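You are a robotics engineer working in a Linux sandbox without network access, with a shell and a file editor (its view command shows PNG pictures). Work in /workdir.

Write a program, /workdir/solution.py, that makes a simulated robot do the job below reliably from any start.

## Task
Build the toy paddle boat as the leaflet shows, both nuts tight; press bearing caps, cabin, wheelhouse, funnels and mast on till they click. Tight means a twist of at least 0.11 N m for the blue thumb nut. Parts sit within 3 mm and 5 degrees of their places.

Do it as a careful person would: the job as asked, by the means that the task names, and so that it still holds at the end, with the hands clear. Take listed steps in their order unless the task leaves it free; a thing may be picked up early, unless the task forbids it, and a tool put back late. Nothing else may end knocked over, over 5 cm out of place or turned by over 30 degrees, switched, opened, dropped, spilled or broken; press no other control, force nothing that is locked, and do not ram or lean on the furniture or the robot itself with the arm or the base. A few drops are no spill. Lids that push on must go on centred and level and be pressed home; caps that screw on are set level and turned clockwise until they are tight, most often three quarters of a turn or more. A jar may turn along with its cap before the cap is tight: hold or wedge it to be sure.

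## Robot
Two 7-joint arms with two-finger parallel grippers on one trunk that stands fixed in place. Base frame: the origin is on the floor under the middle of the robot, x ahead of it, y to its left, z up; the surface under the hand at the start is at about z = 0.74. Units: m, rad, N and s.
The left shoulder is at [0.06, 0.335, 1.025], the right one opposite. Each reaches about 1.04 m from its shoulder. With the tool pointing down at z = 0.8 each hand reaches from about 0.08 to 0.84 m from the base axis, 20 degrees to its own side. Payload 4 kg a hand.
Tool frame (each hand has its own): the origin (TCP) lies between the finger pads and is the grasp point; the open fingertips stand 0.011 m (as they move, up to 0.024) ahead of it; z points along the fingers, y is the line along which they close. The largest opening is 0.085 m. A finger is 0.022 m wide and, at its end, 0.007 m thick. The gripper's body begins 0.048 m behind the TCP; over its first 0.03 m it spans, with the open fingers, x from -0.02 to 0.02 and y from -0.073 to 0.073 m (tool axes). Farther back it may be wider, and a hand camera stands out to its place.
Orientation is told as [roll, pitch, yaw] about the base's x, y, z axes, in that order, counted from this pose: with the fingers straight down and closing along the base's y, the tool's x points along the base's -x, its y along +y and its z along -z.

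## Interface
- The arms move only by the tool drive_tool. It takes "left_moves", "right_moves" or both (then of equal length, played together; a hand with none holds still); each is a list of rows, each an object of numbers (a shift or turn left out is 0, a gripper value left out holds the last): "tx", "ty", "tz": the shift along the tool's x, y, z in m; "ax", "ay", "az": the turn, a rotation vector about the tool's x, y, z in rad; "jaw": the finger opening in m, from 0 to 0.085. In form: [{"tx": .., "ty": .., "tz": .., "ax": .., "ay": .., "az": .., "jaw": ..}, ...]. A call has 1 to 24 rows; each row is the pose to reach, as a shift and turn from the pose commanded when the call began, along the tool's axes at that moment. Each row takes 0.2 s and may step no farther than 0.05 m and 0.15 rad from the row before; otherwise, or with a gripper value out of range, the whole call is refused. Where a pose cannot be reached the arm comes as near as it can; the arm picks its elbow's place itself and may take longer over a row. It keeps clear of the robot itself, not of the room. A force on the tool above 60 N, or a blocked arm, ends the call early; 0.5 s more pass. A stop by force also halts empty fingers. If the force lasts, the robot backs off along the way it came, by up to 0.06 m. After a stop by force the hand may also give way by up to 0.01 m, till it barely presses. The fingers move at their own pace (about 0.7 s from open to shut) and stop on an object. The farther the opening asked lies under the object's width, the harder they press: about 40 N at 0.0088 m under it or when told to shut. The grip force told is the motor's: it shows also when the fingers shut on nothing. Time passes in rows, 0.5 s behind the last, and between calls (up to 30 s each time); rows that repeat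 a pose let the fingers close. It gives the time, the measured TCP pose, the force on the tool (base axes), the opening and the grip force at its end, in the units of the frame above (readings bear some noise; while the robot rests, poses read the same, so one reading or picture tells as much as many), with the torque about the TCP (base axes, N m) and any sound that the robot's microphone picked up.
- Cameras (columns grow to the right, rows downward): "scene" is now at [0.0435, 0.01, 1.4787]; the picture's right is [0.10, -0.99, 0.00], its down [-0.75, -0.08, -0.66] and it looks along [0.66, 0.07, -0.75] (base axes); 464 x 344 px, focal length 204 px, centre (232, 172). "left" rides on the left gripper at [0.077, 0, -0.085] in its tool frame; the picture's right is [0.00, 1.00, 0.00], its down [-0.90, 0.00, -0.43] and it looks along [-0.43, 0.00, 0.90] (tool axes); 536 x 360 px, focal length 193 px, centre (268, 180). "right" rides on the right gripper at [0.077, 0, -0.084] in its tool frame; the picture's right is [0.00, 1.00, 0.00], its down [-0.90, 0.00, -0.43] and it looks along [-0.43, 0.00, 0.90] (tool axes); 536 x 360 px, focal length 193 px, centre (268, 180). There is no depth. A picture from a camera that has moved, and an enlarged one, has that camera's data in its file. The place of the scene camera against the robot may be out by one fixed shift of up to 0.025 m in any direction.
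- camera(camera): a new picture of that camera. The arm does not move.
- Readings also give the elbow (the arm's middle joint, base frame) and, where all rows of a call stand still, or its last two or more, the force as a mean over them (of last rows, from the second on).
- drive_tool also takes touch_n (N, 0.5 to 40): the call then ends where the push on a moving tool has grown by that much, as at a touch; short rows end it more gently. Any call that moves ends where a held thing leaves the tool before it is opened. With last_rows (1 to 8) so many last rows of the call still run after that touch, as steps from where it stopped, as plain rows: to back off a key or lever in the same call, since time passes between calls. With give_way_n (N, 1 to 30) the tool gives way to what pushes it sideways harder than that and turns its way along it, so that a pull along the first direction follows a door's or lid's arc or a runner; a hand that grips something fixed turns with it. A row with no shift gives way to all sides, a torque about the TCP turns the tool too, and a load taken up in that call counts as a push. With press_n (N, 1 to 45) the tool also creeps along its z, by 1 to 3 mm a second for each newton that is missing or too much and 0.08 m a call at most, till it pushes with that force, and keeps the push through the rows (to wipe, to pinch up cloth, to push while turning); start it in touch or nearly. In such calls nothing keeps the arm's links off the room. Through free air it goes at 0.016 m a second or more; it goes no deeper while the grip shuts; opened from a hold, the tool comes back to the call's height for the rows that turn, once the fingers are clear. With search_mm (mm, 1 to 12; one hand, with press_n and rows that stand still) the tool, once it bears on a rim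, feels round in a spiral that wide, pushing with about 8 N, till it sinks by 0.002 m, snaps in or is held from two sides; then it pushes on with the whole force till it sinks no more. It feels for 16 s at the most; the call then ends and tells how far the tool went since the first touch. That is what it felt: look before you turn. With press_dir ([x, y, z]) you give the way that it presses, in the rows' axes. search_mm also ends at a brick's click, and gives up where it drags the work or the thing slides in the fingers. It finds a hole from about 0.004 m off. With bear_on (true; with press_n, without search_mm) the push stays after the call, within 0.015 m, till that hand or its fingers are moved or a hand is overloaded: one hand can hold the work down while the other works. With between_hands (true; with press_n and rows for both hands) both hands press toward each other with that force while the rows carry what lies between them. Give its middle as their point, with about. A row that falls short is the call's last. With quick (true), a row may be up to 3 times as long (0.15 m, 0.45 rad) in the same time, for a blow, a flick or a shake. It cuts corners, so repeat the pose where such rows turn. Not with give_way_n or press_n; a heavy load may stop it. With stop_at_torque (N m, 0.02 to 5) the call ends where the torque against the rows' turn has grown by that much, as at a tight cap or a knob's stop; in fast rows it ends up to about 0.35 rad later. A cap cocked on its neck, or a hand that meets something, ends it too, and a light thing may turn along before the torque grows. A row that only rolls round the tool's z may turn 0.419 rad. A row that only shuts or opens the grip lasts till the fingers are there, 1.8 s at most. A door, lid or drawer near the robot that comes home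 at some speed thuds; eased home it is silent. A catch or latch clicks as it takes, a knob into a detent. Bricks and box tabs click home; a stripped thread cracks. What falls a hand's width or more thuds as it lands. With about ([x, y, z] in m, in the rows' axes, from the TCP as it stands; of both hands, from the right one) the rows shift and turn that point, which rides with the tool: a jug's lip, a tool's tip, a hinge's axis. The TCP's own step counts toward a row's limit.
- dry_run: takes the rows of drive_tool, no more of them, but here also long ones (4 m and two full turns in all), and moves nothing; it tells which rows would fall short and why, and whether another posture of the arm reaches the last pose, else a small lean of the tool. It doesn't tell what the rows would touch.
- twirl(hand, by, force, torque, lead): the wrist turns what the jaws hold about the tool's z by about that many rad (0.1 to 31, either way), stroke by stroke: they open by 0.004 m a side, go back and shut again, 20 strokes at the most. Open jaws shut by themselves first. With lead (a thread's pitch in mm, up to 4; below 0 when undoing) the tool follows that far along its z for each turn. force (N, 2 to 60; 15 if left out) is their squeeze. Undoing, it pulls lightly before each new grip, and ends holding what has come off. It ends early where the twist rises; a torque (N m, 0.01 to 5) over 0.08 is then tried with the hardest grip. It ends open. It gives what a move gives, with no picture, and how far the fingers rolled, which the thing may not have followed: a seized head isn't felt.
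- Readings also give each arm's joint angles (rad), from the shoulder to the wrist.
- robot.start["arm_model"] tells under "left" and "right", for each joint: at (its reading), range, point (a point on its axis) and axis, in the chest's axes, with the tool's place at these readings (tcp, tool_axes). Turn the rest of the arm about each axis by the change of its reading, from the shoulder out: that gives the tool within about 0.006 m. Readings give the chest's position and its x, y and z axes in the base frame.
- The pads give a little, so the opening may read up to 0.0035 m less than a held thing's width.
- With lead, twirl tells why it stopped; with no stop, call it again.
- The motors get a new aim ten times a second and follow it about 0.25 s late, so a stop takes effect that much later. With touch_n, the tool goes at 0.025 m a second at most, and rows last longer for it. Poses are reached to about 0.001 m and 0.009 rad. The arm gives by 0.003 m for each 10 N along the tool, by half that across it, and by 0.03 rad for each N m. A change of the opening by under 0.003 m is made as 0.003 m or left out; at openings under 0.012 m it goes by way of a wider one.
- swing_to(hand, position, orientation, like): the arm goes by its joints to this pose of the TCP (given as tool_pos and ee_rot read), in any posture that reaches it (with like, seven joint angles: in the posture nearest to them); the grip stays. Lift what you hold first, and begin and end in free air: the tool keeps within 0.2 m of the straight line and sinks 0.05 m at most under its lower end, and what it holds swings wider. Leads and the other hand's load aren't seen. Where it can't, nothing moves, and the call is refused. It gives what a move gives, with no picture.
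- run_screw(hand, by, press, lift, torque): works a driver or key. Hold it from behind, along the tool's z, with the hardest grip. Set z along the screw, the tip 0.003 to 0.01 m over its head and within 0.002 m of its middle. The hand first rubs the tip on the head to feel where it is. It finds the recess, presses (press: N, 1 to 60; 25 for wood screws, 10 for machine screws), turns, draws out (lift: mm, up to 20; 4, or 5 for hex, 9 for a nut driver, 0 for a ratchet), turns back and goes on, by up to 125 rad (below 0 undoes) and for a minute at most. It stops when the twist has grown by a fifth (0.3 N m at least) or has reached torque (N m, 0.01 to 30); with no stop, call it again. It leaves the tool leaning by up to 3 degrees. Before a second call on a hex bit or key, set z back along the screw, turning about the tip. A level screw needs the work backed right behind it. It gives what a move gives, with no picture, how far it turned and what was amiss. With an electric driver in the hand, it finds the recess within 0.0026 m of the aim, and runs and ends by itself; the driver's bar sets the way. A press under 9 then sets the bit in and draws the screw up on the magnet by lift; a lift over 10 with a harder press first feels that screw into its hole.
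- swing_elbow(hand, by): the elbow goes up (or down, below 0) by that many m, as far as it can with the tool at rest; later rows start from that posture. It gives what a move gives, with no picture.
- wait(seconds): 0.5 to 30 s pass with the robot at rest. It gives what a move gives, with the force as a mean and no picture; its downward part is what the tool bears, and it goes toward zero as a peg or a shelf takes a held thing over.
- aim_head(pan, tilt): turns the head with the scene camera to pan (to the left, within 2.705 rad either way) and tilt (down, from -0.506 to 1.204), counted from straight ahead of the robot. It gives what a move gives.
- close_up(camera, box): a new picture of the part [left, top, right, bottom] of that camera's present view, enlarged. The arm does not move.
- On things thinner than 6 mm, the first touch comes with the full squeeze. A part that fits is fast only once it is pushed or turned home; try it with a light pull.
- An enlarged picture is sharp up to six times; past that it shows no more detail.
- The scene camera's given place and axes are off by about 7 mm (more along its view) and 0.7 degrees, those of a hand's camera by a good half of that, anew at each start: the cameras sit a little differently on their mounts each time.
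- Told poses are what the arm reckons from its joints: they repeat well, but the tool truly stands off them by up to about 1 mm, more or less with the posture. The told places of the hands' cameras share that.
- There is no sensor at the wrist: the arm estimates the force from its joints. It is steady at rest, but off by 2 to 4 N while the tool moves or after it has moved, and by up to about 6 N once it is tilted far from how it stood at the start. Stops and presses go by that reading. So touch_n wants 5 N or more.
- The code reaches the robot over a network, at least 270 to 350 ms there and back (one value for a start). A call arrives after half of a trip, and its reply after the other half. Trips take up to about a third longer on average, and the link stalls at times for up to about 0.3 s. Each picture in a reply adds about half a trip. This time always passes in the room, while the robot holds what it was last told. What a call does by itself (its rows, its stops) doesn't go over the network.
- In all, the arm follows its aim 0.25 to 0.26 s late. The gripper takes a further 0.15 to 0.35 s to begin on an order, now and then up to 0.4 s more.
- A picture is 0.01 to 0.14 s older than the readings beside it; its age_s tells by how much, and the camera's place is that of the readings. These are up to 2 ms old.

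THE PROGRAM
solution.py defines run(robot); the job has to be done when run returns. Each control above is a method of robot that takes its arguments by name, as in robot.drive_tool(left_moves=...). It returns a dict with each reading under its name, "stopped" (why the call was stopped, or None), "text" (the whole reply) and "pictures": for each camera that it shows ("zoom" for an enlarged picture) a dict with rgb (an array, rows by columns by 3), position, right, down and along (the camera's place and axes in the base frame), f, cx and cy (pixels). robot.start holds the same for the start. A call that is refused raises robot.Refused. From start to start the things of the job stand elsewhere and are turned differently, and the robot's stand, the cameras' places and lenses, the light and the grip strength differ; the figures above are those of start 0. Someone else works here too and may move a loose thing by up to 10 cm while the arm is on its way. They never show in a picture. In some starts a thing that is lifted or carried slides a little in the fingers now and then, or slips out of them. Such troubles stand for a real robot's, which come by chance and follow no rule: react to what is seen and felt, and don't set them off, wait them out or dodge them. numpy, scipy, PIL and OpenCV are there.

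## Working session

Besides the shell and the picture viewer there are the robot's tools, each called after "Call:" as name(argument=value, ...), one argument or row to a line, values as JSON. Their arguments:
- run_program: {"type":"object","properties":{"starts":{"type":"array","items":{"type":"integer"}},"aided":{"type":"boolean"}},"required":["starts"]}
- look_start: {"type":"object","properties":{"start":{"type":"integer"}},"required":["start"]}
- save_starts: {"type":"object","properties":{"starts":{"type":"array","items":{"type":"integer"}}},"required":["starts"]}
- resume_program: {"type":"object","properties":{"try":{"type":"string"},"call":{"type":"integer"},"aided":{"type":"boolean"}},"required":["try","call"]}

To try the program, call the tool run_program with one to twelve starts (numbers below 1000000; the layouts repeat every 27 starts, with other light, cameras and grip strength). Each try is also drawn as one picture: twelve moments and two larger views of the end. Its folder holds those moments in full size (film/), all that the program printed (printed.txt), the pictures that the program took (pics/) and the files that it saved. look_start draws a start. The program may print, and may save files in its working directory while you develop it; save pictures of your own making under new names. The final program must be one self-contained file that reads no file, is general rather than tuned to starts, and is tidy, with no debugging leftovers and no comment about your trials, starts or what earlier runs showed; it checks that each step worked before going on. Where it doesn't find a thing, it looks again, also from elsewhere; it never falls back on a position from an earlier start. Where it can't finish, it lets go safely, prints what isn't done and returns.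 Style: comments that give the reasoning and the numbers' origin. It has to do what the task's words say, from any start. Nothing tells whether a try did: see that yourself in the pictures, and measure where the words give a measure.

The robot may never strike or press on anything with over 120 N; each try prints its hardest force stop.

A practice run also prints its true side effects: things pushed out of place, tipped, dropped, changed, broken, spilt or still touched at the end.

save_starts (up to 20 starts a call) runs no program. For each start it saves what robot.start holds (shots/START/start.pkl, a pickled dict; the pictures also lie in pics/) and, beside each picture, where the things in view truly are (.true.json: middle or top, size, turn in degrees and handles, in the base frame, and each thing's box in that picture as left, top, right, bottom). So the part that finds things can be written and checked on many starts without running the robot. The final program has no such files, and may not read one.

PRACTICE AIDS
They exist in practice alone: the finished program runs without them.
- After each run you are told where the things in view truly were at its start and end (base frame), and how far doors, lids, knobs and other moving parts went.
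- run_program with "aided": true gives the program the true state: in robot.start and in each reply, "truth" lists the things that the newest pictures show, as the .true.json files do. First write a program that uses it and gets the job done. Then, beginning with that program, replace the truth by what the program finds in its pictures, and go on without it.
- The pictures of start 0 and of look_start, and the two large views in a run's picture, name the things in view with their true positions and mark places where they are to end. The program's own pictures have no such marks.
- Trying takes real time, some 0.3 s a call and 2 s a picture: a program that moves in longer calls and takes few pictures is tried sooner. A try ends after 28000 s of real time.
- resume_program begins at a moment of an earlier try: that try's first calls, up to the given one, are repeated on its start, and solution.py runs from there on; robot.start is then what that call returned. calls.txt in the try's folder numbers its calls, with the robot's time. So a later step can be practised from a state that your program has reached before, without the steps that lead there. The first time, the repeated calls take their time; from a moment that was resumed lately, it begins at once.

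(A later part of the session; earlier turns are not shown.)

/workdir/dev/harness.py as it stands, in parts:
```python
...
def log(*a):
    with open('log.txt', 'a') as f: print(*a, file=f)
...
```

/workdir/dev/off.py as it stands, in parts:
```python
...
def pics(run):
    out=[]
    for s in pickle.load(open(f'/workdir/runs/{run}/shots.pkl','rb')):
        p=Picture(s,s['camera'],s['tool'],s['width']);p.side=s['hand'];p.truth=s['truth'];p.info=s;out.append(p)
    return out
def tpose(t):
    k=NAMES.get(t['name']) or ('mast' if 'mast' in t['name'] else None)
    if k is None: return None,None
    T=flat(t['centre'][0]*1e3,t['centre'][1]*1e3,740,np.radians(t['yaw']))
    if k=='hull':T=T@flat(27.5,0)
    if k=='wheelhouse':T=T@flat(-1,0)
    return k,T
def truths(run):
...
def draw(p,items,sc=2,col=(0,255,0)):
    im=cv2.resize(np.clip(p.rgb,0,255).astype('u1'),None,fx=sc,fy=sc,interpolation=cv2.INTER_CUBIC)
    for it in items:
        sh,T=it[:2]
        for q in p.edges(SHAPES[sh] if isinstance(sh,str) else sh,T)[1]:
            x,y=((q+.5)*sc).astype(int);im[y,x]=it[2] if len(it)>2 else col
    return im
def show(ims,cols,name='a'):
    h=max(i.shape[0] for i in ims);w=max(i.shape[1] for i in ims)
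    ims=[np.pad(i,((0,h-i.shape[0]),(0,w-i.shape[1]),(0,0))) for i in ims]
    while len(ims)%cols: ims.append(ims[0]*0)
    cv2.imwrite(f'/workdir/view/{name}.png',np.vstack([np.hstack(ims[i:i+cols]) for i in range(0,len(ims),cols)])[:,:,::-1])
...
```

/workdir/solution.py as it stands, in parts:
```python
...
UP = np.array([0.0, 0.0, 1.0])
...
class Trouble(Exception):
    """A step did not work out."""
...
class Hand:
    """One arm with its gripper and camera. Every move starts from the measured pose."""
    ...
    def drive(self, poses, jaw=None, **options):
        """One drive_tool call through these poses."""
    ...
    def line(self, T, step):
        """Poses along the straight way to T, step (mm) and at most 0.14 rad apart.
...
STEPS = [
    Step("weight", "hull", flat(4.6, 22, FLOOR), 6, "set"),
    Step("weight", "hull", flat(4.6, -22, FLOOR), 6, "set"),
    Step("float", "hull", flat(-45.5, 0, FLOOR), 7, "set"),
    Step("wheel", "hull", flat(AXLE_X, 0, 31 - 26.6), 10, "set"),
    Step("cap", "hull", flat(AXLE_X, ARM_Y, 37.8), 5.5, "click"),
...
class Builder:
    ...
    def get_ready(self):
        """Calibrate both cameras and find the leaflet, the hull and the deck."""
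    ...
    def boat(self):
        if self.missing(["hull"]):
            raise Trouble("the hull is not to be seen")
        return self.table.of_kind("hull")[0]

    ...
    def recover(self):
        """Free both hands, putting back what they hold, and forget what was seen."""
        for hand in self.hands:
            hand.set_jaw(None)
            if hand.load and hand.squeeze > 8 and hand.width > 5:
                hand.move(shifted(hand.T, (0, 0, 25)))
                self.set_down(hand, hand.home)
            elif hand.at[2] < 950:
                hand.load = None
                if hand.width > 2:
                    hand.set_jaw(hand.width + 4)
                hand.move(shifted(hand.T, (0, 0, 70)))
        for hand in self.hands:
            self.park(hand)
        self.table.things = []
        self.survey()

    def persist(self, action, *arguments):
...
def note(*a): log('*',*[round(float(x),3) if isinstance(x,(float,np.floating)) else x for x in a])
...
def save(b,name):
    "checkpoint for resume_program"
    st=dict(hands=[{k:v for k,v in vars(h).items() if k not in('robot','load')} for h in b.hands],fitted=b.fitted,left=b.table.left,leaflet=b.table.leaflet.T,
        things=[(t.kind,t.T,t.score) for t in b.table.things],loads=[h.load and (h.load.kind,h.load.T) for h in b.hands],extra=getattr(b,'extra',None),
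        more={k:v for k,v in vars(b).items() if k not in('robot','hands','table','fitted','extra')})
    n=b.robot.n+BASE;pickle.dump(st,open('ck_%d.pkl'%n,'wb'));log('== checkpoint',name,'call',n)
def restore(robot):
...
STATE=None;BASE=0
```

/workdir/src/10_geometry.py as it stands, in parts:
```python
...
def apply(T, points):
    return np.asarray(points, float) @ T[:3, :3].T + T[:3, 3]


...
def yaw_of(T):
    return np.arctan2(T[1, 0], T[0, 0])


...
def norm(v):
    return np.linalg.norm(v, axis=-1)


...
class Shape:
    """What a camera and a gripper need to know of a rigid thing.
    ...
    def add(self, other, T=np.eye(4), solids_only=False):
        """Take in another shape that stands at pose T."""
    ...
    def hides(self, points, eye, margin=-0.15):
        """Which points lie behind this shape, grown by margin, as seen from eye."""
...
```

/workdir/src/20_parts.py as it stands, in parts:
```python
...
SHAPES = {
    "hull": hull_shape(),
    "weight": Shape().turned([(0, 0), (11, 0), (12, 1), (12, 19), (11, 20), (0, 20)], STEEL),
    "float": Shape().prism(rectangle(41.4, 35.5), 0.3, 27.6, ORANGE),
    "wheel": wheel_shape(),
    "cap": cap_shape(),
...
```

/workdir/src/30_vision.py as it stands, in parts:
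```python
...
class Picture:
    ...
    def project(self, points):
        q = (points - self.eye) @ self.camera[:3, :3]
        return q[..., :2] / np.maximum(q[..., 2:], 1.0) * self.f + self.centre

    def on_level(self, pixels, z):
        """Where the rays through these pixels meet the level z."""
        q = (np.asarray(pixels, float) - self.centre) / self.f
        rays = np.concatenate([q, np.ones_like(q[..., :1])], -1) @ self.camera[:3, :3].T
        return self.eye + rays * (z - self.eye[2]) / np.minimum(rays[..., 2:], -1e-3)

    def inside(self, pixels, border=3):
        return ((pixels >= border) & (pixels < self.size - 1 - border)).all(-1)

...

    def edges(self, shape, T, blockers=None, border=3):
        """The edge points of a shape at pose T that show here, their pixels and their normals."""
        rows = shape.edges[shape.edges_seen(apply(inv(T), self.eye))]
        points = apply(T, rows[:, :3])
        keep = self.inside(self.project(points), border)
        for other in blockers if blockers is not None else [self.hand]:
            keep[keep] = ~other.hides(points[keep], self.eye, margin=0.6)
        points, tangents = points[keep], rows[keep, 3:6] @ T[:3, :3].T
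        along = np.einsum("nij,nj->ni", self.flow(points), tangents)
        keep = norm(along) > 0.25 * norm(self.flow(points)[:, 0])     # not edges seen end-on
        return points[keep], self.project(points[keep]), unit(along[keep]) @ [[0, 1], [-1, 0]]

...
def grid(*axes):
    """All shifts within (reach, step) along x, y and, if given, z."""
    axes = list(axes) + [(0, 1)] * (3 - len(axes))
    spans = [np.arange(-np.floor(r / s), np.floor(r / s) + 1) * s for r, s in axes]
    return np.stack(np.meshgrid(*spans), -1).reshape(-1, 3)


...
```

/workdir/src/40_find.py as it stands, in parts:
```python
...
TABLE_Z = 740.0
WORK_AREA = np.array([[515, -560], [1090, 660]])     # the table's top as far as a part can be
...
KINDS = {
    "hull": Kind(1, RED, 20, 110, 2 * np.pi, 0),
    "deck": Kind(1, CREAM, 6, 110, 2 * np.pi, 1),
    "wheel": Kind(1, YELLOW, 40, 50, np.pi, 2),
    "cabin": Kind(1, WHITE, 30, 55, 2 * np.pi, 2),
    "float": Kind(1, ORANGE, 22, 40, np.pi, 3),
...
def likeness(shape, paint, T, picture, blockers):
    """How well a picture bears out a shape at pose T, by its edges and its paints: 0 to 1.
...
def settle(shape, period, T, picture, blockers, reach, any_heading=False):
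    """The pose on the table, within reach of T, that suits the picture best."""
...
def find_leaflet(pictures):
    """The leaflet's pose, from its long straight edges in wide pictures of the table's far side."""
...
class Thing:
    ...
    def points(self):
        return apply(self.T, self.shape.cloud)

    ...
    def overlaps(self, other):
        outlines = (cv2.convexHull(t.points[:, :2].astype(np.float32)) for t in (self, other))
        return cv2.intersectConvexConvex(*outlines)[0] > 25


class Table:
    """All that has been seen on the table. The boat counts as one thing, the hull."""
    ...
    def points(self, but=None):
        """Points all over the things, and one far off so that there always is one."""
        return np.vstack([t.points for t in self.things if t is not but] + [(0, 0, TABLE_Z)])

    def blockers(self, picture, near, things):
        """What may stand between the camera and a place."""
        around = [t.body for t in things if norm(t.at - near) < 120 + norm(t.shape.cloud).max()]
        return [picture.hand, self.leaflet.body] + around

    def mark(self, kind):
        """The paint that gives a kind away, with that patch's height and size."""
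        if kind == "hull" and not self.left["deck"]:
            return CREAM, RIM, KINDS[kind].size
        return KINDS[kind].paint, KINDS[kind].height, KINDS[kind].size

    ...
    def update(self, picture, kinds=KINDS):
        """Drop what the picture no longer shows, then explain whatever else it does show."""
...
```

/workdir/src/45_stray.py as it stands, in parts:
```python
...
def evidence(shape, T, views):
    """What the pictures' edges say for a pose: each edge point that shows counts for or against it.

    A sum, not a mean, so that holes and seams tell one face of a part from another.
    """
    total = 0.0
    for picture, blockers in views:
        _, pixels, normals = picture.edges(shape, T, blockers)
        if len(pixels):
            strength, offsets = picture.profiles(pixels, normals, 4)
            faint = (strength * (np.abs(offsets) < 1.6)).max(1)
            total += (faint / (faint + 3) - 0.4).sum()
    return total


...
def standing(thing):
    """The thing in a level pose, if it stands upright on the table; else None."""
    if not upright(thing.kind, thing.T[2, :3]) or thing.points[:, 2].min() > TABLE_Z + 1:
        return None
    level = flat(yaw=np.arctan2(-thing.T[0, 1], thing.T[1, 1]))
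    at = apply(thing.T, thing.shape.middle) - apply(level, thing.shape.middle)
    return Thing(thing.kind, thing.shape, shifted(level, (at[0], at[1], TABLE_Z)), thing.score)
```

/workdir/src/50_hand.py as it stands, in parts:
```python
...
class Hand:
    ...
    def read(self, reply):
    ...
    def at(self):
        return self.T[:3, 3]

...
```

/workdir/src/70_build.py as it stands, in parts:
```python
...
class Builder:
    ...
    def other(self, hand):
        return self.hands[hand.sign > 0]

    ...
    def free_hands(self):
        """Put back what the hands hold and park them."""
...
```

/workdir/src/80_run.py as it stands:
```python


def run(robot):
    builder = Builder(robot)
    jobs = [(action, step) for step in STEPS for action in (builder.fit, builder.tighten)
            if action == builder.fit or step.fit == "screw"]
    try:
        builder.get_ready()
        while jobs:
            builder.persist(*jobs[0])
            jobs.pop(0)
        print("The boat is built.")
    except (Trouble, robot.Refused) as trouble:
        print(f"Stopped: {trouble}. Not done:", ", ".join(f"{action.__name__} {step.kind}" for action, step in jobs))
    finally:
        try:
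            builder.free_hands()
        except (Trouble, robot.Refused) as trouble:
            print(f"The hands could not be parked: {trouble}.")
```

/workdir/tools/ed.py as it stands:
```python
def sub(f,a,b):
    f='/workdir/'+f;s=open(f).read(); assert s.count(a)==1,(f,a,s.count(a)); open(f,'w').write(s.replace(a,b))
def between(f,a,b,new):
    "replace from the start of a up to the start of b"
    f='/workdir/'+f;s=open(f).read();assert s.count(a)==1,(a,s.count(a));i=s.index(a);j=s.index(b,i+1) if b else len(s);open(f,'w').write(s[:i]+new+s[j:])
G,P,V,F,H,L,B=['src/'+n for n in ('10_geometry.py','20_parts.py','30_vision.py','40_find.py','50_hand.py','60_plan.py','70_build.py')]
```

View /workdir/view/a.png

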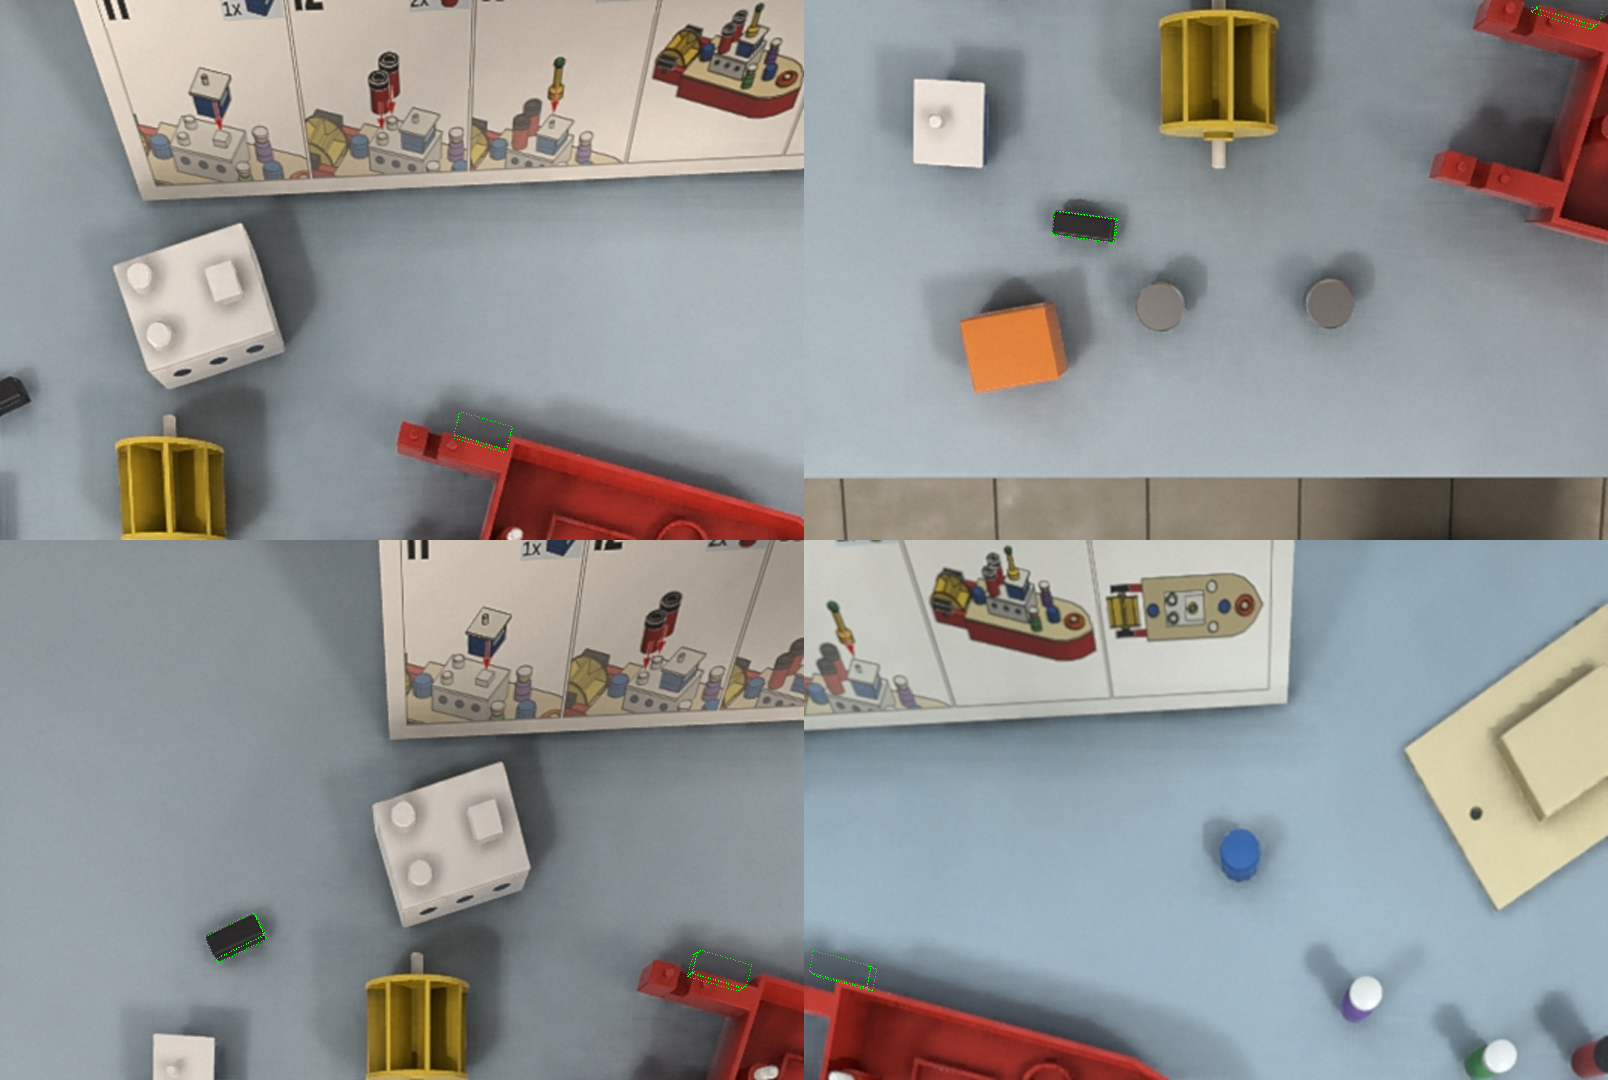

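```bash
cd /workdir; export OMP_NUM_THREADS=1; cat > /tmp/t.py <<'E'
exec(open('/workdir/dev/off.py').read())
import os
def bright(picture):
    picture.paints
    logs = np.log(cv2.GaussianBlur(picture.rgb, (0, 0), 0.8) + 8)
    tint = logs[..., ::2] - logs[..., 1:2]
    pixels = np.stack(np.meshgrid(*(np.arange(2, n, 5) for n in picture.size)), -1).reshape(-1, 2)
    ground = picture.on_level(pixels, TABLE_Z)
    keep = ((ground[:, :2] > WORK_AREA[0]) & (ground[:, :2] < WORK_AREA[1])).all(1)
    keep[keep] = ~picture.hand.hides(ground[keep], picture.eye)
    u, v = pixels[keep if keep.sum() > 50 else slice(None)].T
    near = norm(tint[v, u] - picture.table_tint) < 0.06
    level = np.median(logs[v, u][near] if near.sum() > 30 else logs[v, u], 0)
    return (logs-level).max(2),level
for run in sorted(os.listdir('/workdir/runs')):
    if run[:3] not in('012','022','023'):continue
    P=pics(run)
    tr,_=truths(run)
    if run[:3]!='012':
        tr=[]
        for p in P[:26]:
            for t in p.truth or []:
                if 'centre' in t:
                    k,T=tpose(t)
                    if k and not any(k==a and norm(T[:3,3]-b[:3,3])<5 for a,b in tr): tr.append((k,T))
    out=[];sh=[]
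    for p in P[10:26]:
        if not 1.5<p.f/193<4.5 or p.eye[2]<1100: continue
        b,level=bright(p)
        body=[Shape().add(SHAPES[k],T,True) for k,T in tr]
        for k,T in tr:
            if k in('cap','funnel'):
                pts=apply(T,grid((12,2),(4,2))+(0,0,11.6)) if k=='cap' else apply(T,[(8.3*np.cos(a),8.3*np.sin(a),37.9) for a in np.arange(20)*.314])
                q=p.project(pts)
                if p.inside(q).all() and not p.hand.hides(pts,p.eye,3).any():
                    u,v=np.rint(q).astype(int).T;out.append('%s%.2f'%(k[0],np.percentile(b[v,u],60)))
        for k,T in tr:
            if k=='hull':
                pts=apply(T,grid((150,3),(75,3))+(-25,0,0));q=p.project(pts);keep=p.inside(q)
                for s in body+[p.hand]: keep[keep]=~s.hides(pts[keep],p.eye,4)
                if keep.sum()>30:
                    u,v=np.rint(q[keep]).astype(int).T;sh.append('%.2f'%np.sort(b[v,u])[10])
    print(run,np.exp(level).round(),*out,'| shadow',*sh)
E
python3 /tmp/t.py
```

```text
012_start1 [165. 177. 194.] c-1.03 c-1.07 c-1.04 c-0.96 f-0.99 f-1.02 | shadow -0.92 -0.82 -0.92 -0.83 -0.57 -0.63 -0.29 -0.30
012_start11 [145. 156. 165.] c-0.80 c-0.90 c-0.59 f-0.93 f-0.91 | shadow -0.67 -0.62 -0.67 -0.71 -0.32 -0.44 -0.27 -0.18
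012_start13 [153. 176. 195.] c-0.85 c-1.03 c-0.97 f-1.04 f-0.99 | shadow -0.79 -0.74 -0.83 -0.78 -0.30 -0.47 -0.20 -0.27
012_start16 [152. 172. 184.] c-0.99 c-1.03 f-1.09 f-1.02 f-1.02 | shadow -0.91 -0.61 -0.99 -0.70 -0.70 -0.67 -0.29 -0.20
012_start17 [159. 168. 172.] c-0.66 c-0.89 c-0.70 f-1.00 | shadow -0.70 -0.65 -0.72 -0.71 -0.43 -0.37 -0.20
012_start2 [169. 179. 188.] c-0.93 c-0.91 c-0.94 c-1.05 c-0.98 f-0.98 f-1.06 f-1.01 | shadow -0.76 -0.51 -0.82 -0.55 -0.60 -0.55 -0.31 -0.29
012_start4 [151. 158. 172.] c-1.03 c-0.99 f-0.95 | shadow -0.47 -0.53 -0.50 -0.62 -0.35 -0.26 -0.24 -0.23
012_start5 [182. 167. 164.] c-0.99 c-1.08 c-1.02 f-0.85 f-1.02 | shadow -0.64 -0.31 -0.71 -0.35 -0.41 -0.33 -0.07 -0.32
012_start7 [189. 197. 206.] c-0.98 c-1.07 c-0.96 c-1.05 f-0.92 | shadow -0.64 -0.60 -0.73 -0.67 -0.34 -0.45 -0.32 -0.30
012_start9 [123. 142. 161.] c-0.93 c-0.76 c-1.03 c-0.51 f-0.95 | shadow -0.66 -0.45 -0.74 -0.38 -0.29 -0.30 -0.23 -0.30
022_start27 [186. 183. 175.] c-0.99 c-1.08 c-1.01 f-0.94 f-0.99 | shadow -0.58 -0.46 -0.60 -0.56 -0.57 -0.38 0.01 -0.07 -0.39
022_start28 [156. 166. 172.] c-1.01 c-0.94 c-0.96 f-1.11 f-1.12 | shadow -0.47 -0.51 -0.52 -0.58 -0.38 -0.71 -0.35 -0.36
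022_start30 [138. 153. 167.] c-1.06 c-1.10 c-1.01 f-1.03 f-1.02 | shadow -0.59 -0.59 -0.52 -0.51 -0.72 -0.73 -0.53 -0.42 0.02 -0.14 -0.41 -0.28 -0.46 -0.44
022_start32 [125. 139. 148.] c-1.01 c-1.11 c-1.01 f-1.03 f-1.04 | shadow -0.86 -0.76 -0.40 -0.59 -0.33 -0.38 -0.42 -0.18 -0.32 -0.05
022_start33 [183. 201. 207.] c-0.90 c-1.01 f-0.98 f-1.02 | shadow -0.48 -0.37 -0.52 -0.46 -0.91 -0.92 -0.59 -0.45 -0.17 -0.17 -0.18 -0.18 -0.72 -0.22 -0.64 -0.18
022_start35 [183. 201. 207.] | shadow
022_start36 [156. 164. 165.] c-1.02 c-0.59 f-1.00 | shadow -0.39 -0.36 -0.47 -0.64 -0.64 -0.38 -0.01 -0.10 -0.45 -0.06 -0.42
022_start37 [136. 141. 143.] c-1.01 c-0.75 c-0.89 c-0.81 f-1.02 | shadow -0.53 -0.58 -0.56 -0.58 -0.59 -0.47 -0.47 0.01 -0.00 0.02 -0.29 -0.29 -0.29 -0.17
022_start38 [171. 178. 179.] c-0.87 c-0.98 f-1.02 f-1.02 | shadow -0.26 -0.25 -0.54 -0.37 -0.97 -0.96 -0.87 -0.85 -0.26 -0.26 -0.22 -0.75 -0.32 -0.71 -0.72
022_start39 [127. 142. 150.] c-1.07 c-1.05 f-1.12 f-1.07 | shadow -0.23 -0.21 -0.35 -0.70 -0.39 -0.63 -0.48 0.04 -0.48
022_start40 [151. 162. 174.] c-1.02 c-0.97 f-1.09 f-1.06 | shadow -0.91 -0.91 -0.97 -0.98 -0.92 -0.92 -0.86 -0.86 -0.01 -0.20 -0.35 -0.08 -0.65
022_start44 [162. 176. 180.] c-0.97 c-0.65 c-0.78 f-1.09 | shadow -0.42 -0.43 -0.70 -0.68 -0.66 -0.65 -0.60 -0.59 0.04 -0.53 -0.36 -0.46
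023_start54 [158. 167. 176.] c-1.00 c-1.04 c-1.03 c-0.01 c0.09 f-0.98 c0.06 f-0.90 c0.16 c-1.04 | shadow -0.52 -0.65 -0.61 -0.39 -0.23 -0.34 -0.53
023_start55 [154. 169. 179.] c-1.04 c-1.04 c-0.98 f-0.96 f-1.09 | shadow -0.33 -0.47 -0.67 -0.62 -0.48 -0.73 -0.60 -0.54
023_start57 [154. 175. 184.] c-1.11 c-0.99 c-1.02 f-0.99 f-1.07 f-1.02 | shadow -0.53 -0.47 -0.53 -0.35 -0.13 -0.31 -0.35 -0.49
023_start59 [182. 191. 202.] c-1.02 c-1.08 c-1.02 c0.08 f-1.01 c-0.97 c0.10 c-0.05 | shadow -0.53 -0.25 -0.56 -0.23 -0.32 -0.27 -1.19
023_start60 [150. 163. 179.] c-0.87 c-1.02 c-0.08 f-0.97 c0.01 c-1.06 | shadow -0.52 -0.57 -0.96 -0.65 -0.25 -0.26 -0.77 -0.63 -0.83
023_start62 [150. 164. 178.] c-1.09 c-0.92 c-1.04 c-0.32 c-0.29 f-0.95 c-1.21 | shadow -0.35 -0.65 -0.67 -0.64 -0.20 -0.24 -0.25 -0.60 -0.87
```

```bash
cd /workdir; export OMP_NUM_THREADS=1; cp -r src /tmp/src_v4; python3 - <<'E'
exec(open('tools/ed.py').read())
sub(V,'def edges(self, shape, T, blockers=None, border=3):','def edges(self, shape, T, blockers=None, margin=0.6):')
sub(V,'keep = self.inside(self.project(points), border)','keep = self.inside(self.project(points))')
sub(V,'~other.hides(points[keep], self.eye, margin=0.6)','~other.hides(points[keep], self.eye, margin)')
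sub(F,'''    _, pixels, normals = picture.edges(shape, T, blockers)
    if len(pixels) < 0.55''','''    _, pixels, normals = picture.edges(shape, T, blockers, margin=2.0)     # a neighbour's outline is no proof
    if len(pixels) < 0.55''')
E
grep -n "border" src/*.py; python3 /dev/stdin <<'E'
exec(open('/workdir/dev/off.py').read())
run='012_start16';P=pics(run);tr,_=truths(run)
tb=Table(find_leaflet([P[4],P[9]]))
for i in (4,9): tb.update(P[i],('hull','deck'))
for p in P[11:]:
    p.table_tint=P[4 if p.side=='left' else 9].table_tint;tb.update(p)
    print([(round(t.score,2),t.at[:2].round().tolist()) for t in tb.things if t.kind=='cap'])
E
```

```text
src/30_vision.py:32:    def inside(self, pixels, border=3):
src/30_vision.py:33:        return ((pixels >= border) & (pixels < self.size - 1 - border)).all(-1)
src/30_vision.py:81:                                borderMode=cv2.BORDER_REPLICATE) for k in (-1.5, 0, 1.5)) / 3
[(np.float32(0.46), [652.0, 378.0]), (np.float32(0.57), [756.0, 146.0])]
[(np.float32(0.46), [652.0, 378.0]), (np.float32(0.57), [756.0, 146.0])]
[(np.float32(0.55), [652.0, 377.0]), (np.float32(0.57), [756.0, 146.0])]
[(np.float32(0.55), [652.0, 377.0]), (np.float32(0.57), [756.0, 146.0]), (np.float32(0.44), [772.0, 410.0])]
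[(np.float32(0.55), [652.0, 377.0]), (np.float32(0.57), [756.0, 146.0]), (np.float32(0.44), [772.0, 410.0])]
[(np.float32(0.55), [652.0, 377.0]), (np.float32(0.57), [756.0, 146.0]), (np.float32(0.44), [772.0, 410.0])]
[(np.float32(0.55), [652.0, 377.0]), (np.float32(0.57), [756.0, 146.0]), (np.float32(0.44), [772.0, 410.0])]
[(np.float32(0.55), [652.0, 377.0]), (np.float32(0.57), [756.0, 146.0]), (np.float32(0.44), [772.0, 410.0])]
```

```bash
cd /workdir; export OMP_NUM_THREADS=1; python3 /dev/stdin <<'E'
exec(open('/workdir/dev/off.py').read())
run='012_start16';P=pics(run);tr,_=truths(run)
tb=Table(find_leaflet([P[4],P[9]]))
for i in (4,9): tb.update(P[i],('hull','deck'))
print([(t.kind,t.at,yaw_of(t.T)) for t in tb.things])
ims=[]
for p in P[11:13]:
    p.table_tint=P[4 if p.side=='left' else 9].table_tint;tb.update(p)
    for t in tb.things:
        if t.kind=='cap':
            bl=tb.blockers(p,t.at,[o for o in tb.things if o is not t and not o.overlaps(t)])
            print(t.at,t.score,len(bl),likeness(t.shape,BLACK,t.T,p,bl),len(p.edges(t.shape,t.T,bl,2)[0]),len(p.edges(t.shape,t.T,[],2)[0]),[(o.kind,o.overlaps(t)) for o in tb.things if o.kind=='hull'])
    im=draw(p,[(t.shape,t.T) for t in tb.things if t.kind in('cap','hull')],sc=3)
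    c=(p.project(np.array([756,146,745.]))*3).astype(int)
    ims.append(im[max(0,c[1]-200):c[1]+200,max(0,c[0]-300):c[0]+300])
show(ims,2)
E
```

```text
[('deck', array([ 884.27, -268.37,  739.76]), np.float64(-0.9846226938519512)), ('hull', array([671.98,  47.44, 739.84]), np.float64(-1.8259763486225085))]
[652.04 377.56 740.01] 0.4597248 5 0.4597248 103 103 [('hull', False)]
[755.89 145.68 740.  ] 0.56675017 4 None 0 71 [('hull', False)]
[652.04 377.56 740.01] 0.4597248 5 None 0 0 [('hull', False)]
[755.89 145.68 740.  ] 0.56675017 5 None 31 110 [('hull', False)]
```

View /workdir/view/a.png

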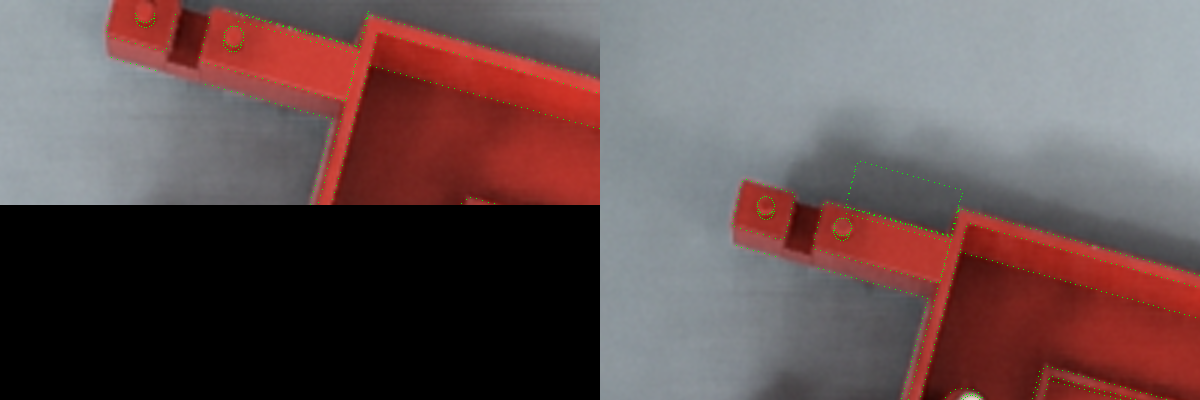

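```bash
cd /workdir; export OMP_NUM_THREADS=1; python3 - <<'E'
exec(open('tools/ed.py').read())
between(F,'''        blockers = self.blockers(picture, thing.at, [t for t in self.things if t is not thing and not t.overlaps''','''    def update''','''
        def blockers(guess):
            return self.blockers(picture, guess.at, [t for t in self.things if t is not thing and not t.overlaps(guess)])

        seen = copy(thing)
        seen.T = settle(thing.shape, KINDS[thing.kind].period, thing.T, picture, blockers(thing), reach, any_heading)
        seen.score = likeness(thing.shape, self.mark(thing.kind)[0], seen.T, picture, blockers(seen))
        return None if seen.score is None else seen

''')
E
grep -n "copy" src/*.py; (python3 dev/tfind.py 0.23 0 5 > /tmp/f1.txt 2>&1 &) ; python3 dev/tfind.py 0.23 5 30 > /tmp/f2.txt 2>&1; cat /tmp/f1.txt /tmp/f2.txt
```

```text
src/10_geometry.py:2:from copy import copy
src/10_geometry.py:186:            edges, skin = other.edges.copy(), other.skin.copy()
src/30_vision.py:154:        here = step.copy()
src/40_find.py:215:        seen = copy(thing)
start0 4s 28s hu:0.49 de:0.62 wh:0.58 ca:0.54 fl:0.47 ri:0.62 wh:0.40 fu:0.63 fu:0.55 nu:0.52 nu:0.56 ma:0.47 pu:0.59 gr:0.57 ca:0.68 ca:0.72 we:0.55 we:0.42 MISSED []
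start1 4s 29s hu:0.51 de:0.61 wh:0.53 ca:0.60 fl:0.64 ri:0.63 wh:0.62 fu:0.49 fu:0.53 nu:0.51 nu:0.47 ma:0.52 gr:0.60 ca:0.48 ca:0.59 we:0.50 we:0.36 MISSED [('purple sailor', array([ 701., -273.]))]
start11 4s 23s hu:0.57 de:0.59 wh:0.57 ca:0.57/3mm fl:0.46 ri:0.61 wh:0.56/3mm fu:0.64 fu:0.59 nu:0.47 nu:0.53 ma:0.46 gr:0.56 ca:0.68 ca:0.35 we:0.41 we:0.32 MISSED [('purple sailor', array([ 711., -258.]))]
start13 4s 24s hu:0.49 de:0.63 wh:0.56 ca:0.63 fl:0.60 ri:0.62 wh:0.58 fu:0.58 fu:0.58 nu:0.53 nu:0.53 ma:0.46 gr:0.67 ca:0.74 ca:0.68 we:0.40 we:0.37 MISSED [('purple sailor', array([ 584., -260.]))]
start16 4s 28s hu:0.52 de:0.59 wh:0.58 ca:0.57 fl:0.61 ri:0.60 wh:0.58 fu:0.50 fu:0.50 nu:0.49 nu:0.53 ma:0.43 pu:0.51 gr:0.64 ca:0.55 ca:0.44 we:0.44 we:0.35 MISSED []
start17 4s 24s hu:0.54 de:0.59 wh:0.56 ca:0.59 fl:0.54 ri:0.61 wh:0.48 fu:0.48 fu:0.62 nu:0.59 nu:0.52 ma:0.46 pu:0.56 gr:0.61 ca:0.44 ca:0.67 we:0.48 we:0.35 MISSED []
start2 4s 25s hu:0.57 de:0.62 wh:0.56 ca:0.58 fl:0.59 ri:0.62 wh:0.48 fu:0.50 fu:0.52 nu:0.51 nu:0.52 ma:0.50 pu:0.51 gr:0.64 ca:0.65 ca:0.64 we:0.38 we:0.24 MISSED []
start4 4s 27s hu:0.55 de:0.63 wh:0.59 ca:0.61 fl:0.51 ri:0.63 wh:0.50 fu:0.52 fu:0.54 nu:0.55 nu:0.57 ma:0.45 pu:0.56 gr:0.63 ca:0.68 ca:0.49 we:0.50 we:0.36 MISSED []
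start5 4s 24s hu:0.57 de:0.60/3mm wh:0.62 ca:0.56 fl:0.51 ri:0.60 wh:0.53 fu:0.53/3mm fu:0.50 nu:0.42/3mm nu:0.49 ma:0.47 pu:0.60 gr:0.59 ca:0.59 ca:0.73 we:0.42 we:0.35 MISSED []
start7 4s 25s hu:0.54 de:0.63 wh:0.58 ca:0.59 fl:0.60 ri:0.63 wh:0.56 fu:0.57 fu:0.59 nu:0.56 nu:0.58 ma:0.53 pu:0.63 gr:0.64 ca:0.73 ca:0.54/3mm we:0.50 we:0.38 MISSED []
start9 4s 25s hu:0.49 de:0.56 wh:0.45 ca:0.57 fl:0.45 ri:0.59 wh:0.49 fu:0.54 fu:0.54 nu:0.44 nu:0.44 ma:0.43 gr:0.56 ca:0.63 ca:0.45/4deg we:0.48 we:0.25 MISSED [('purple sailor', array([ 708., -280.]))]
```

```bash
cd /workdir; python3 - <<'E'
exec(open('tools/ed.py').read())
sub(B,"hand.squeeze > 8 and hand.width > 5:","hand.squeeze > 8 and hand.width > 3:")
open('src/80_run.py','w').write('''

def run(robot):
    builder = Builder(robot)
    jobs = []
    for step in STEPS:
        jobs += [(builder.fit, step)] + [(builder.tighten, step)] * (step.fit == "screw")
    try:
        builder.get_ready()
        while jobs:
            builder.persist(*jobs[0])
            jobs.pop(0)
        print("The boat is built.")
    except (Trouble, robot.Refused) as trouble:
        print(f"Stopped: {trouble}. Not done:", ", ".join(f"{action.__name__} {step.kind}" for action, step in jobs))
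    try:
        if builder.table:
            builder.free_hands()
    except (Trouble, robot.Refused) as trouble:
        print(f"The hands could not be parked: {trouble}.")
''')
open('src/00_head.py','w').write('''"""Builds the toy paddle boat of the leaflet with two arms and their hand cameras.

The program knows the shape of each part of the kit and finds it by fitting that shape to the
edges in a picture. It calibrates both cameras on the fingers, looks the table over and then
takes the leaflet's steps in order. Each part is measured in the fingers and against the part it
goes on, eased over its peg by touch, and then pressed till it clicks, twirled till it is tight or
seen to lie in its place. After a mishap it looks everything over again, stands up what has fallen
and repeats the step.

Lengths are in mm, angles in rad and forces in N; a pose is a 4 x 4 matrix in the base frame.
"""
''')
open('tools/final.py','w').write('''import glob,re
out=[]
for f in sorted(glob.glob('/workdir/src/[0-9]*.py')):
    for l in open(f):
        if re.match(r'\\s*(note|trace)\\(',l) or l.rstrip().endswith('# dev'): continue
        out.append(l)
s=''.join(out);open('/workdir/solution.py','w').write(s);compile(s,'solution.py','exec')
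print(len(out),'lines; long:',[i+1 for i,l in enumerate(out) if len(l.rstrip())>120]);print([l for l in out if re.search(r'\\b(note|trace|truth)\\b',l)])
''')
E
python3 tools/final.py; python3 -m pyflakes solution.py; python3 -m pylint --version
cat > dev/inject.py <<'E'
# development test: the hand lets go of some parts on purpose while carrying them
ARMED=[];DROPS=4
_move=Hand.move
def _dropping_move(self,T,jaw=None,**k):
    if self.load and ARMED and norm((T[:3,3]-self.at)[:2])>25:
        share=ARMED[0]
        if share>1: ARMED[0]=share-1
        else:
            ARMED.pop();poses=self.line(T,40)[:20]+[T]*3;cut=int(share*(len(poses)-3))
            if cut: self.drive(poses[:cut])
            self.drive(poses[cut:cut+4],min(85,self.width+22));note('DEV DROP',self.load.kind,self.at)
            raise Trouble('let go on purpose')
    return _move(self,T,jaw,**k)
Hand.move=_dropping_move
_recover=Builder.recover
def _saving_recover(b,kind):
    b.extra['recover']=kind;save(b,'recover '+kind);b.extra['recover']=None
    _recover(b,kind);note('recovered',kind)
Builder.recover=_saving_recover
def run(robot):
    if STATE:
        b=restore(robot)
        if b.extra['recover']:
            kind=b.extra['recover'];b.extra['recover']=None;b.extra['drops'].pop(b.extra['k'],None)
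            try: _recover(b,kind);note('recovered',kind)
            except Trouble as e:
                note('TROUBLE',e)
                if ONLY: return
            if ONLY: b.persist(b.fit,STEPS[b.extra['k']]);b.free_hands();return
    else:
        b=Builder(robot);b.get_ready()
        rng=np.random.default_rng(int(abs(b.boat.at[0]*700+b.boat.at[1]*100)))
        b.extra=dict(k=0,recover=None,drops={int(k):rng.uniform(0,1.4) for k in rng.choice(len(STEPS),DROPS,replace=False)})
        note('drops',b.extra['drops']);save(b,'survey')
    for k,step in list(enumerate(STEPS))[b.extra['k']:]:
        note('=== step',k,step.kind);b.extra['k']=k
        ARMED[:]=[b.extra['drops'].pop(k)] if k in b.extra['drops'] else []
        try:
            b.persist(b.fit,step)
            if step.fit=='screw': b.persist(b.tighten,step)
        except Trouble as e:
            note('GIVEN UP',step.kind);print('GIVEN UP',step.kind)
            if step.kind in('deck','cabin','wheelhouse'): break
            b.free_hands();b.table.left[step.kind]-=1;b.table.things=[t for t in b.table.things if standing(t)]
        b.extra['k']=k+1;save(b,'step %d'%k)
    b.free_hands()
ONLY=True
E

```

```text
1939 lines; long: [793, 1684, 1764]
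[]
python3.13: No module named pyflakes
python3.13: No module named pylint
```

Call:
run_program(
  starts=[81],
)

```text
start 81: the program ran to its end; ended at 463 s after 287 calls; force stops 0; side effects: boat hull is still touched; boat keeper0 is still touched; picture: runs/024_start81/film.png
truly, at the start (base frame, m): red boat hull middle [0.728, 0.087, 0.767], turned -74.0 degrees; steel ballast weight middle [0.59, 0.256, 0.75], turned -108.0 degrees; steel ballast weight middle [0.573, 0.33, 0.75], turned -107.0 degrees; orange float block middle [0.675, 0.458, 0.754], turned -58.0 degrees; yellow paddle wheel middle [0.668, 0.304, 0.766], turned -80.0 degrees; cream deck middle [0.87, -0.263, 0.747], turned -92.0 degrees; green sailor middle [0.626, -0.219, 0.758], turned -110.0 degrees; purple sailor middle [0.586, -0.188, 0.758], turned -70.0 degrees; orange life ring middle [0.582, -0.018, 0.745], turned -80.0 degrees; black bearing cap middle [0.649, 0.394, 0.746], turned -65.0 degrees; black bearing cap middle [0.704, 0.387, 0.746], turned -87.0 degrees; blue thumb nut middle [0.723, -0.087, 0.749], turned -63.0 degrees; blue thumb nut middle [0.689, -0.226, 0.749], turned -72.0 degrees; white cabin middle [0.798, 0.317, 0.761], turned -76.0 degrees; blue wheelhouse middle [0.789, 0.444, 0.757], turned -106.0 degrees; red funnel middle [0.767, -0.162, 0.759], turned -72.0 degrees
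truly, at the end (base frame, m): red boat hull middle [0.649, 0.056, 0.767], turned -74.0 degrees; steel ballast weight middle [0.637, 0.019, 0.754], turned -92.0 degrees; steel ballast weight middle [0.679, 0.031, 0.754], turned -77.0 degrees; orange float block middle [0.645, 0.074, 0.758], turned -74.0 degrees; yellow paddle wheel middle [0.62, 0.166, 0.771], turned -75.0 degrees; cream deck middle [0.87, -0.263, 0.747], turned -92.0 degrees; green sailor middle [0.626, -0.219, 0.758], turned -110.0 degrees; purple sailor middle [0.586, -0.188, 0.758], turned -70.0 degrees; orange life ring middle [0.582, -0.018, 0.745], turned -80.0 degrees; black bearing cap middle [0.636, 0.394, 0.792], turned -65.0 degrees; black bearing cap middle [0.652, 0.176, 0.784], turned -74.0 degrees; blue thumb nut middle [0.723, -0.087, 0.749], turned -63.0 degrees; blue thumb nut middle [0.689, -0.226, 0.749], turned -72.0 degrees; white cabin middle [0.798, 0.317, 0.761], turned -76.0 degrees; blue wheelhouse middle [0.789, 0.444, 0.757], turned -106.0 degrees; red funnel middle [0.767, -0.162, 0.759], turned -72.0 degrees
Trouble with the cap: the cap doesn't go into its place.
Trouble with the cap: the left hand can't reach [659. 398. 785.].
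Trouble with the cap: the left hand can't reach [659. 398. 785.].
Trouble with the cap: the left hand can't reach [659. 398. 785.].
Trouble with the cap: the left hand can't reach [659. 398. 785.].
Trouble with the cap: the left hand can't reach [659. 398. 785.].
Stopped: the cap could not be fitted. Not done: fit cap, fit deck, fit nut, tighten nut, fit nut, tighten nut, fit purple sailor, fit green sailor, fit ring, fit cabin, fit wheelhouse, fit funnel, fit funnel, fit mast
The hands could not be parked: the left hand can't reach [659. 398. 785.].
```

```bash
cd /workdir; ls runs/024_start81 runs/024_start81/pics | head -90; sed -n 150,290p runs/024_start81/calls.txt | cut -c1-220
```

```text
runs/024_start81:
calls.txt
film
film.png
pics
printed.txt
solution.py

runs/024_start81/pics:
000_left.json
000_left.png
000_right.json
000_right.png
000_scene.json
000_scene.png
004_zoom.json
004_zoom.png
006_zoom.json
006_zoom.png
007_zoom.json
007_zoom.png
010_zoom.json
010_zoom.png
012_left.json
012_left.png
016_zoom.json
016_zoom.png
018_zoom.json
018_zoom.png
019_zoom.json
019_zoom.png
022_zoom.json
022_zoom.png
024_right.json
024_right.png
030_left.json
030_left.png
031_zoom.json
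031_zoom.png
032_zoom.json
032_zoom.png
035_left.json
035_left.png
036_zoom.json
036_zoom.png
037_zoom.json
037_zoom.png
041_right.json
041_right.png
042_zoom.json
042_zoom.png
043_zoom.json
043_zoom.png
045_zoom.json
045_zoom.png
046_zoom.json
046_zoom.png
052_zoom.json
052_zoom.png
061_zoom.json
061_zoom.png
064_zoom.json
064_zoom.png
065_zoom.json
065_zoom.png
070_zoom.json
070_zoom.png
074_zoom.json
074_zoom.png
077_zoom.json
077_zoom.png
084_zoom.json
084_zoom.png
088_zoom.json
088_zoom.png
089_zoom.json
089_zoom.png
094_zoom.json
094_zoom.png
098_zoom.json
098_zoom.png
101_zoom.json
101_zoom.png
108_zoom.json
108_zoom.png
112_zoom.json
112_zoom.png
113_zoom.json
113_zoom.png
117_zoom.json
150 266.9 s drive_tool
151 269.0 s drive_tool
152 271.0 s drive_tool
153 272.8 s drive_tool
154 274.2 s drive_tool
155 275.8 s drive_tool
156 277.0 s drive_tool
157 280.6 s drive_tool
158 282.9 s drive_tool
159 284.1 s drive_tool
160 284.6 s close_up
161 286.2 s close_up
162 287.8 s drive_tool
163 289.6 s drive_tool
164 291.6 s drive_tool
165 292.0 s close_up
166 293.9 s drive_tool
167 296.6 s drive_tool
168 298.0 s drive_tool
169 298.4 s close_up
170 300.4 s drive_tool
171 304.4 s drive_tool
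172 305.6 s drive_tool
173 307.0 s drive_tool
174 309.3 s drive_tool
175 311.4 s drive_tool
176 312.7 s drive_tool
177 313.0 s close_up
178 314.5 s drive_tool
179 315.7 s drive_tool
180 318.1 s drive_tool
181 320.1 s drive_tool
182 322.2 s drive_tool
183 324.2 s drive_tool
184 326.2 s drive_tool
185 328.2 s drive_tool
186 330.2 s drive_tool
187 331.4 s drive_tool
188 332.7 s drive_tool
189 333.0 s close_up
190 335.1 s drive_tool
191 335.4 s close_up
192 336.9 s drive_tool
193 338.1 s drive_tool
194 340.4 s drive_tool
195 342.4 s drive_tool
196 344.4 s drive_tool
197 346.4 s drive_tool
198 348.4 s drive_tool
199 350.5 s drive_tool
200 352.5 s drive_tool
201 353.8 s drive_tool
202 355.1 s drive_tool
203 356.3 s drive_tool
204 356.6 s close_up
205 358.6 s drive_tool
206 358.9 s close_up
207 360.7 s drive_tool
208 361.9 s drive_tool
209 364.8 s drive_tool
210 366.8 s drive_tool
211 368.8 s drive_tool
212 370.8 s drive_tool
213 372.1 s drive_tool
214 373.3 s drive_tool
215 373.6 s close_up
216 375.8 s drive_tool
217 377.0 s drive_tool
218 378.2 s drive_tool
219 380.8 s drive_tool
220 382.3 s drive_tool
221 383.6 s drive_tool
222 384.6 s drive_tool
223 385.7 s drive_tool
224 386.7 s drive_tool
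225 388.4 s drive_tool
226 389.6 s drive_tool
227 390.8 s drive_tool
228 392.2 s drive_tool
229 393.7 s drive_tool
230 395.1 s drive_tool
231 396.5 s drive_tool
232 397.7 s drive_tool
233 398.9 s drive_tool
234 399.9 s drive_tool
235 401.0 s drive_tool
236 402.1 s drive_tool
237 403.1 s drive_tool
238 404.2 s drive_tool
239 405.2 s drive_tool
240 406.7 s drive_tool
241 407.9 s drive_tool
242 409.5 s drive_tool
243 410.9 s drive_tool
244 412.0 s drive_tool
245 413.1 s drive_tool
246 414.1 s drive_tool
247 415.1 s drive_tool
248 416.2 s drive_tool
249 417.3 s drive_tool
250 418.4 s drive_tool
251 419.4 s drive_tool
252 420.8 s drive_tool
253 422.1 s drive_tool
254 423.5 s drive_tool
255 424.8 s drive_tool
256 426.0 s drive_tool
257 427.1 s drive_tool
258 428.2 s drive_tool
259 429.4 s drive_tool
260 430.5 s drive_tool
261 431.6 s drive_tool
262 432.6 s drive_tool
263 433.6 s drive_tool
264 435.1 s drive_tool
265 436.4 s drive_tool
266 438.0 s drive_tool
267 439.4 s drive_tool
268 440.6 s drive_tool
269 441.8 s drive_tool
270 442.9 s drive_tool
271 443.9 s drive_tool
272 444.9 s drive_tool
273 445.9 s drive_tool
274 447.0 s drive_tool
275 448.1 s drive_tool
276 449.6 s drive_tool
277 450.8 s drive_tool
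278 452.3 s drive_tool
279 453.7 s drive_tool
280 454.8 s drive_tool
281 455.9 s drive_tool
282 457.0 s drive_tool
283 458.0 s drive_tool
284 459.0 s drive_tool
285 460.2 s drive_tool
286 461.3 s drive_tool
287 462.3 s drive_tool
```

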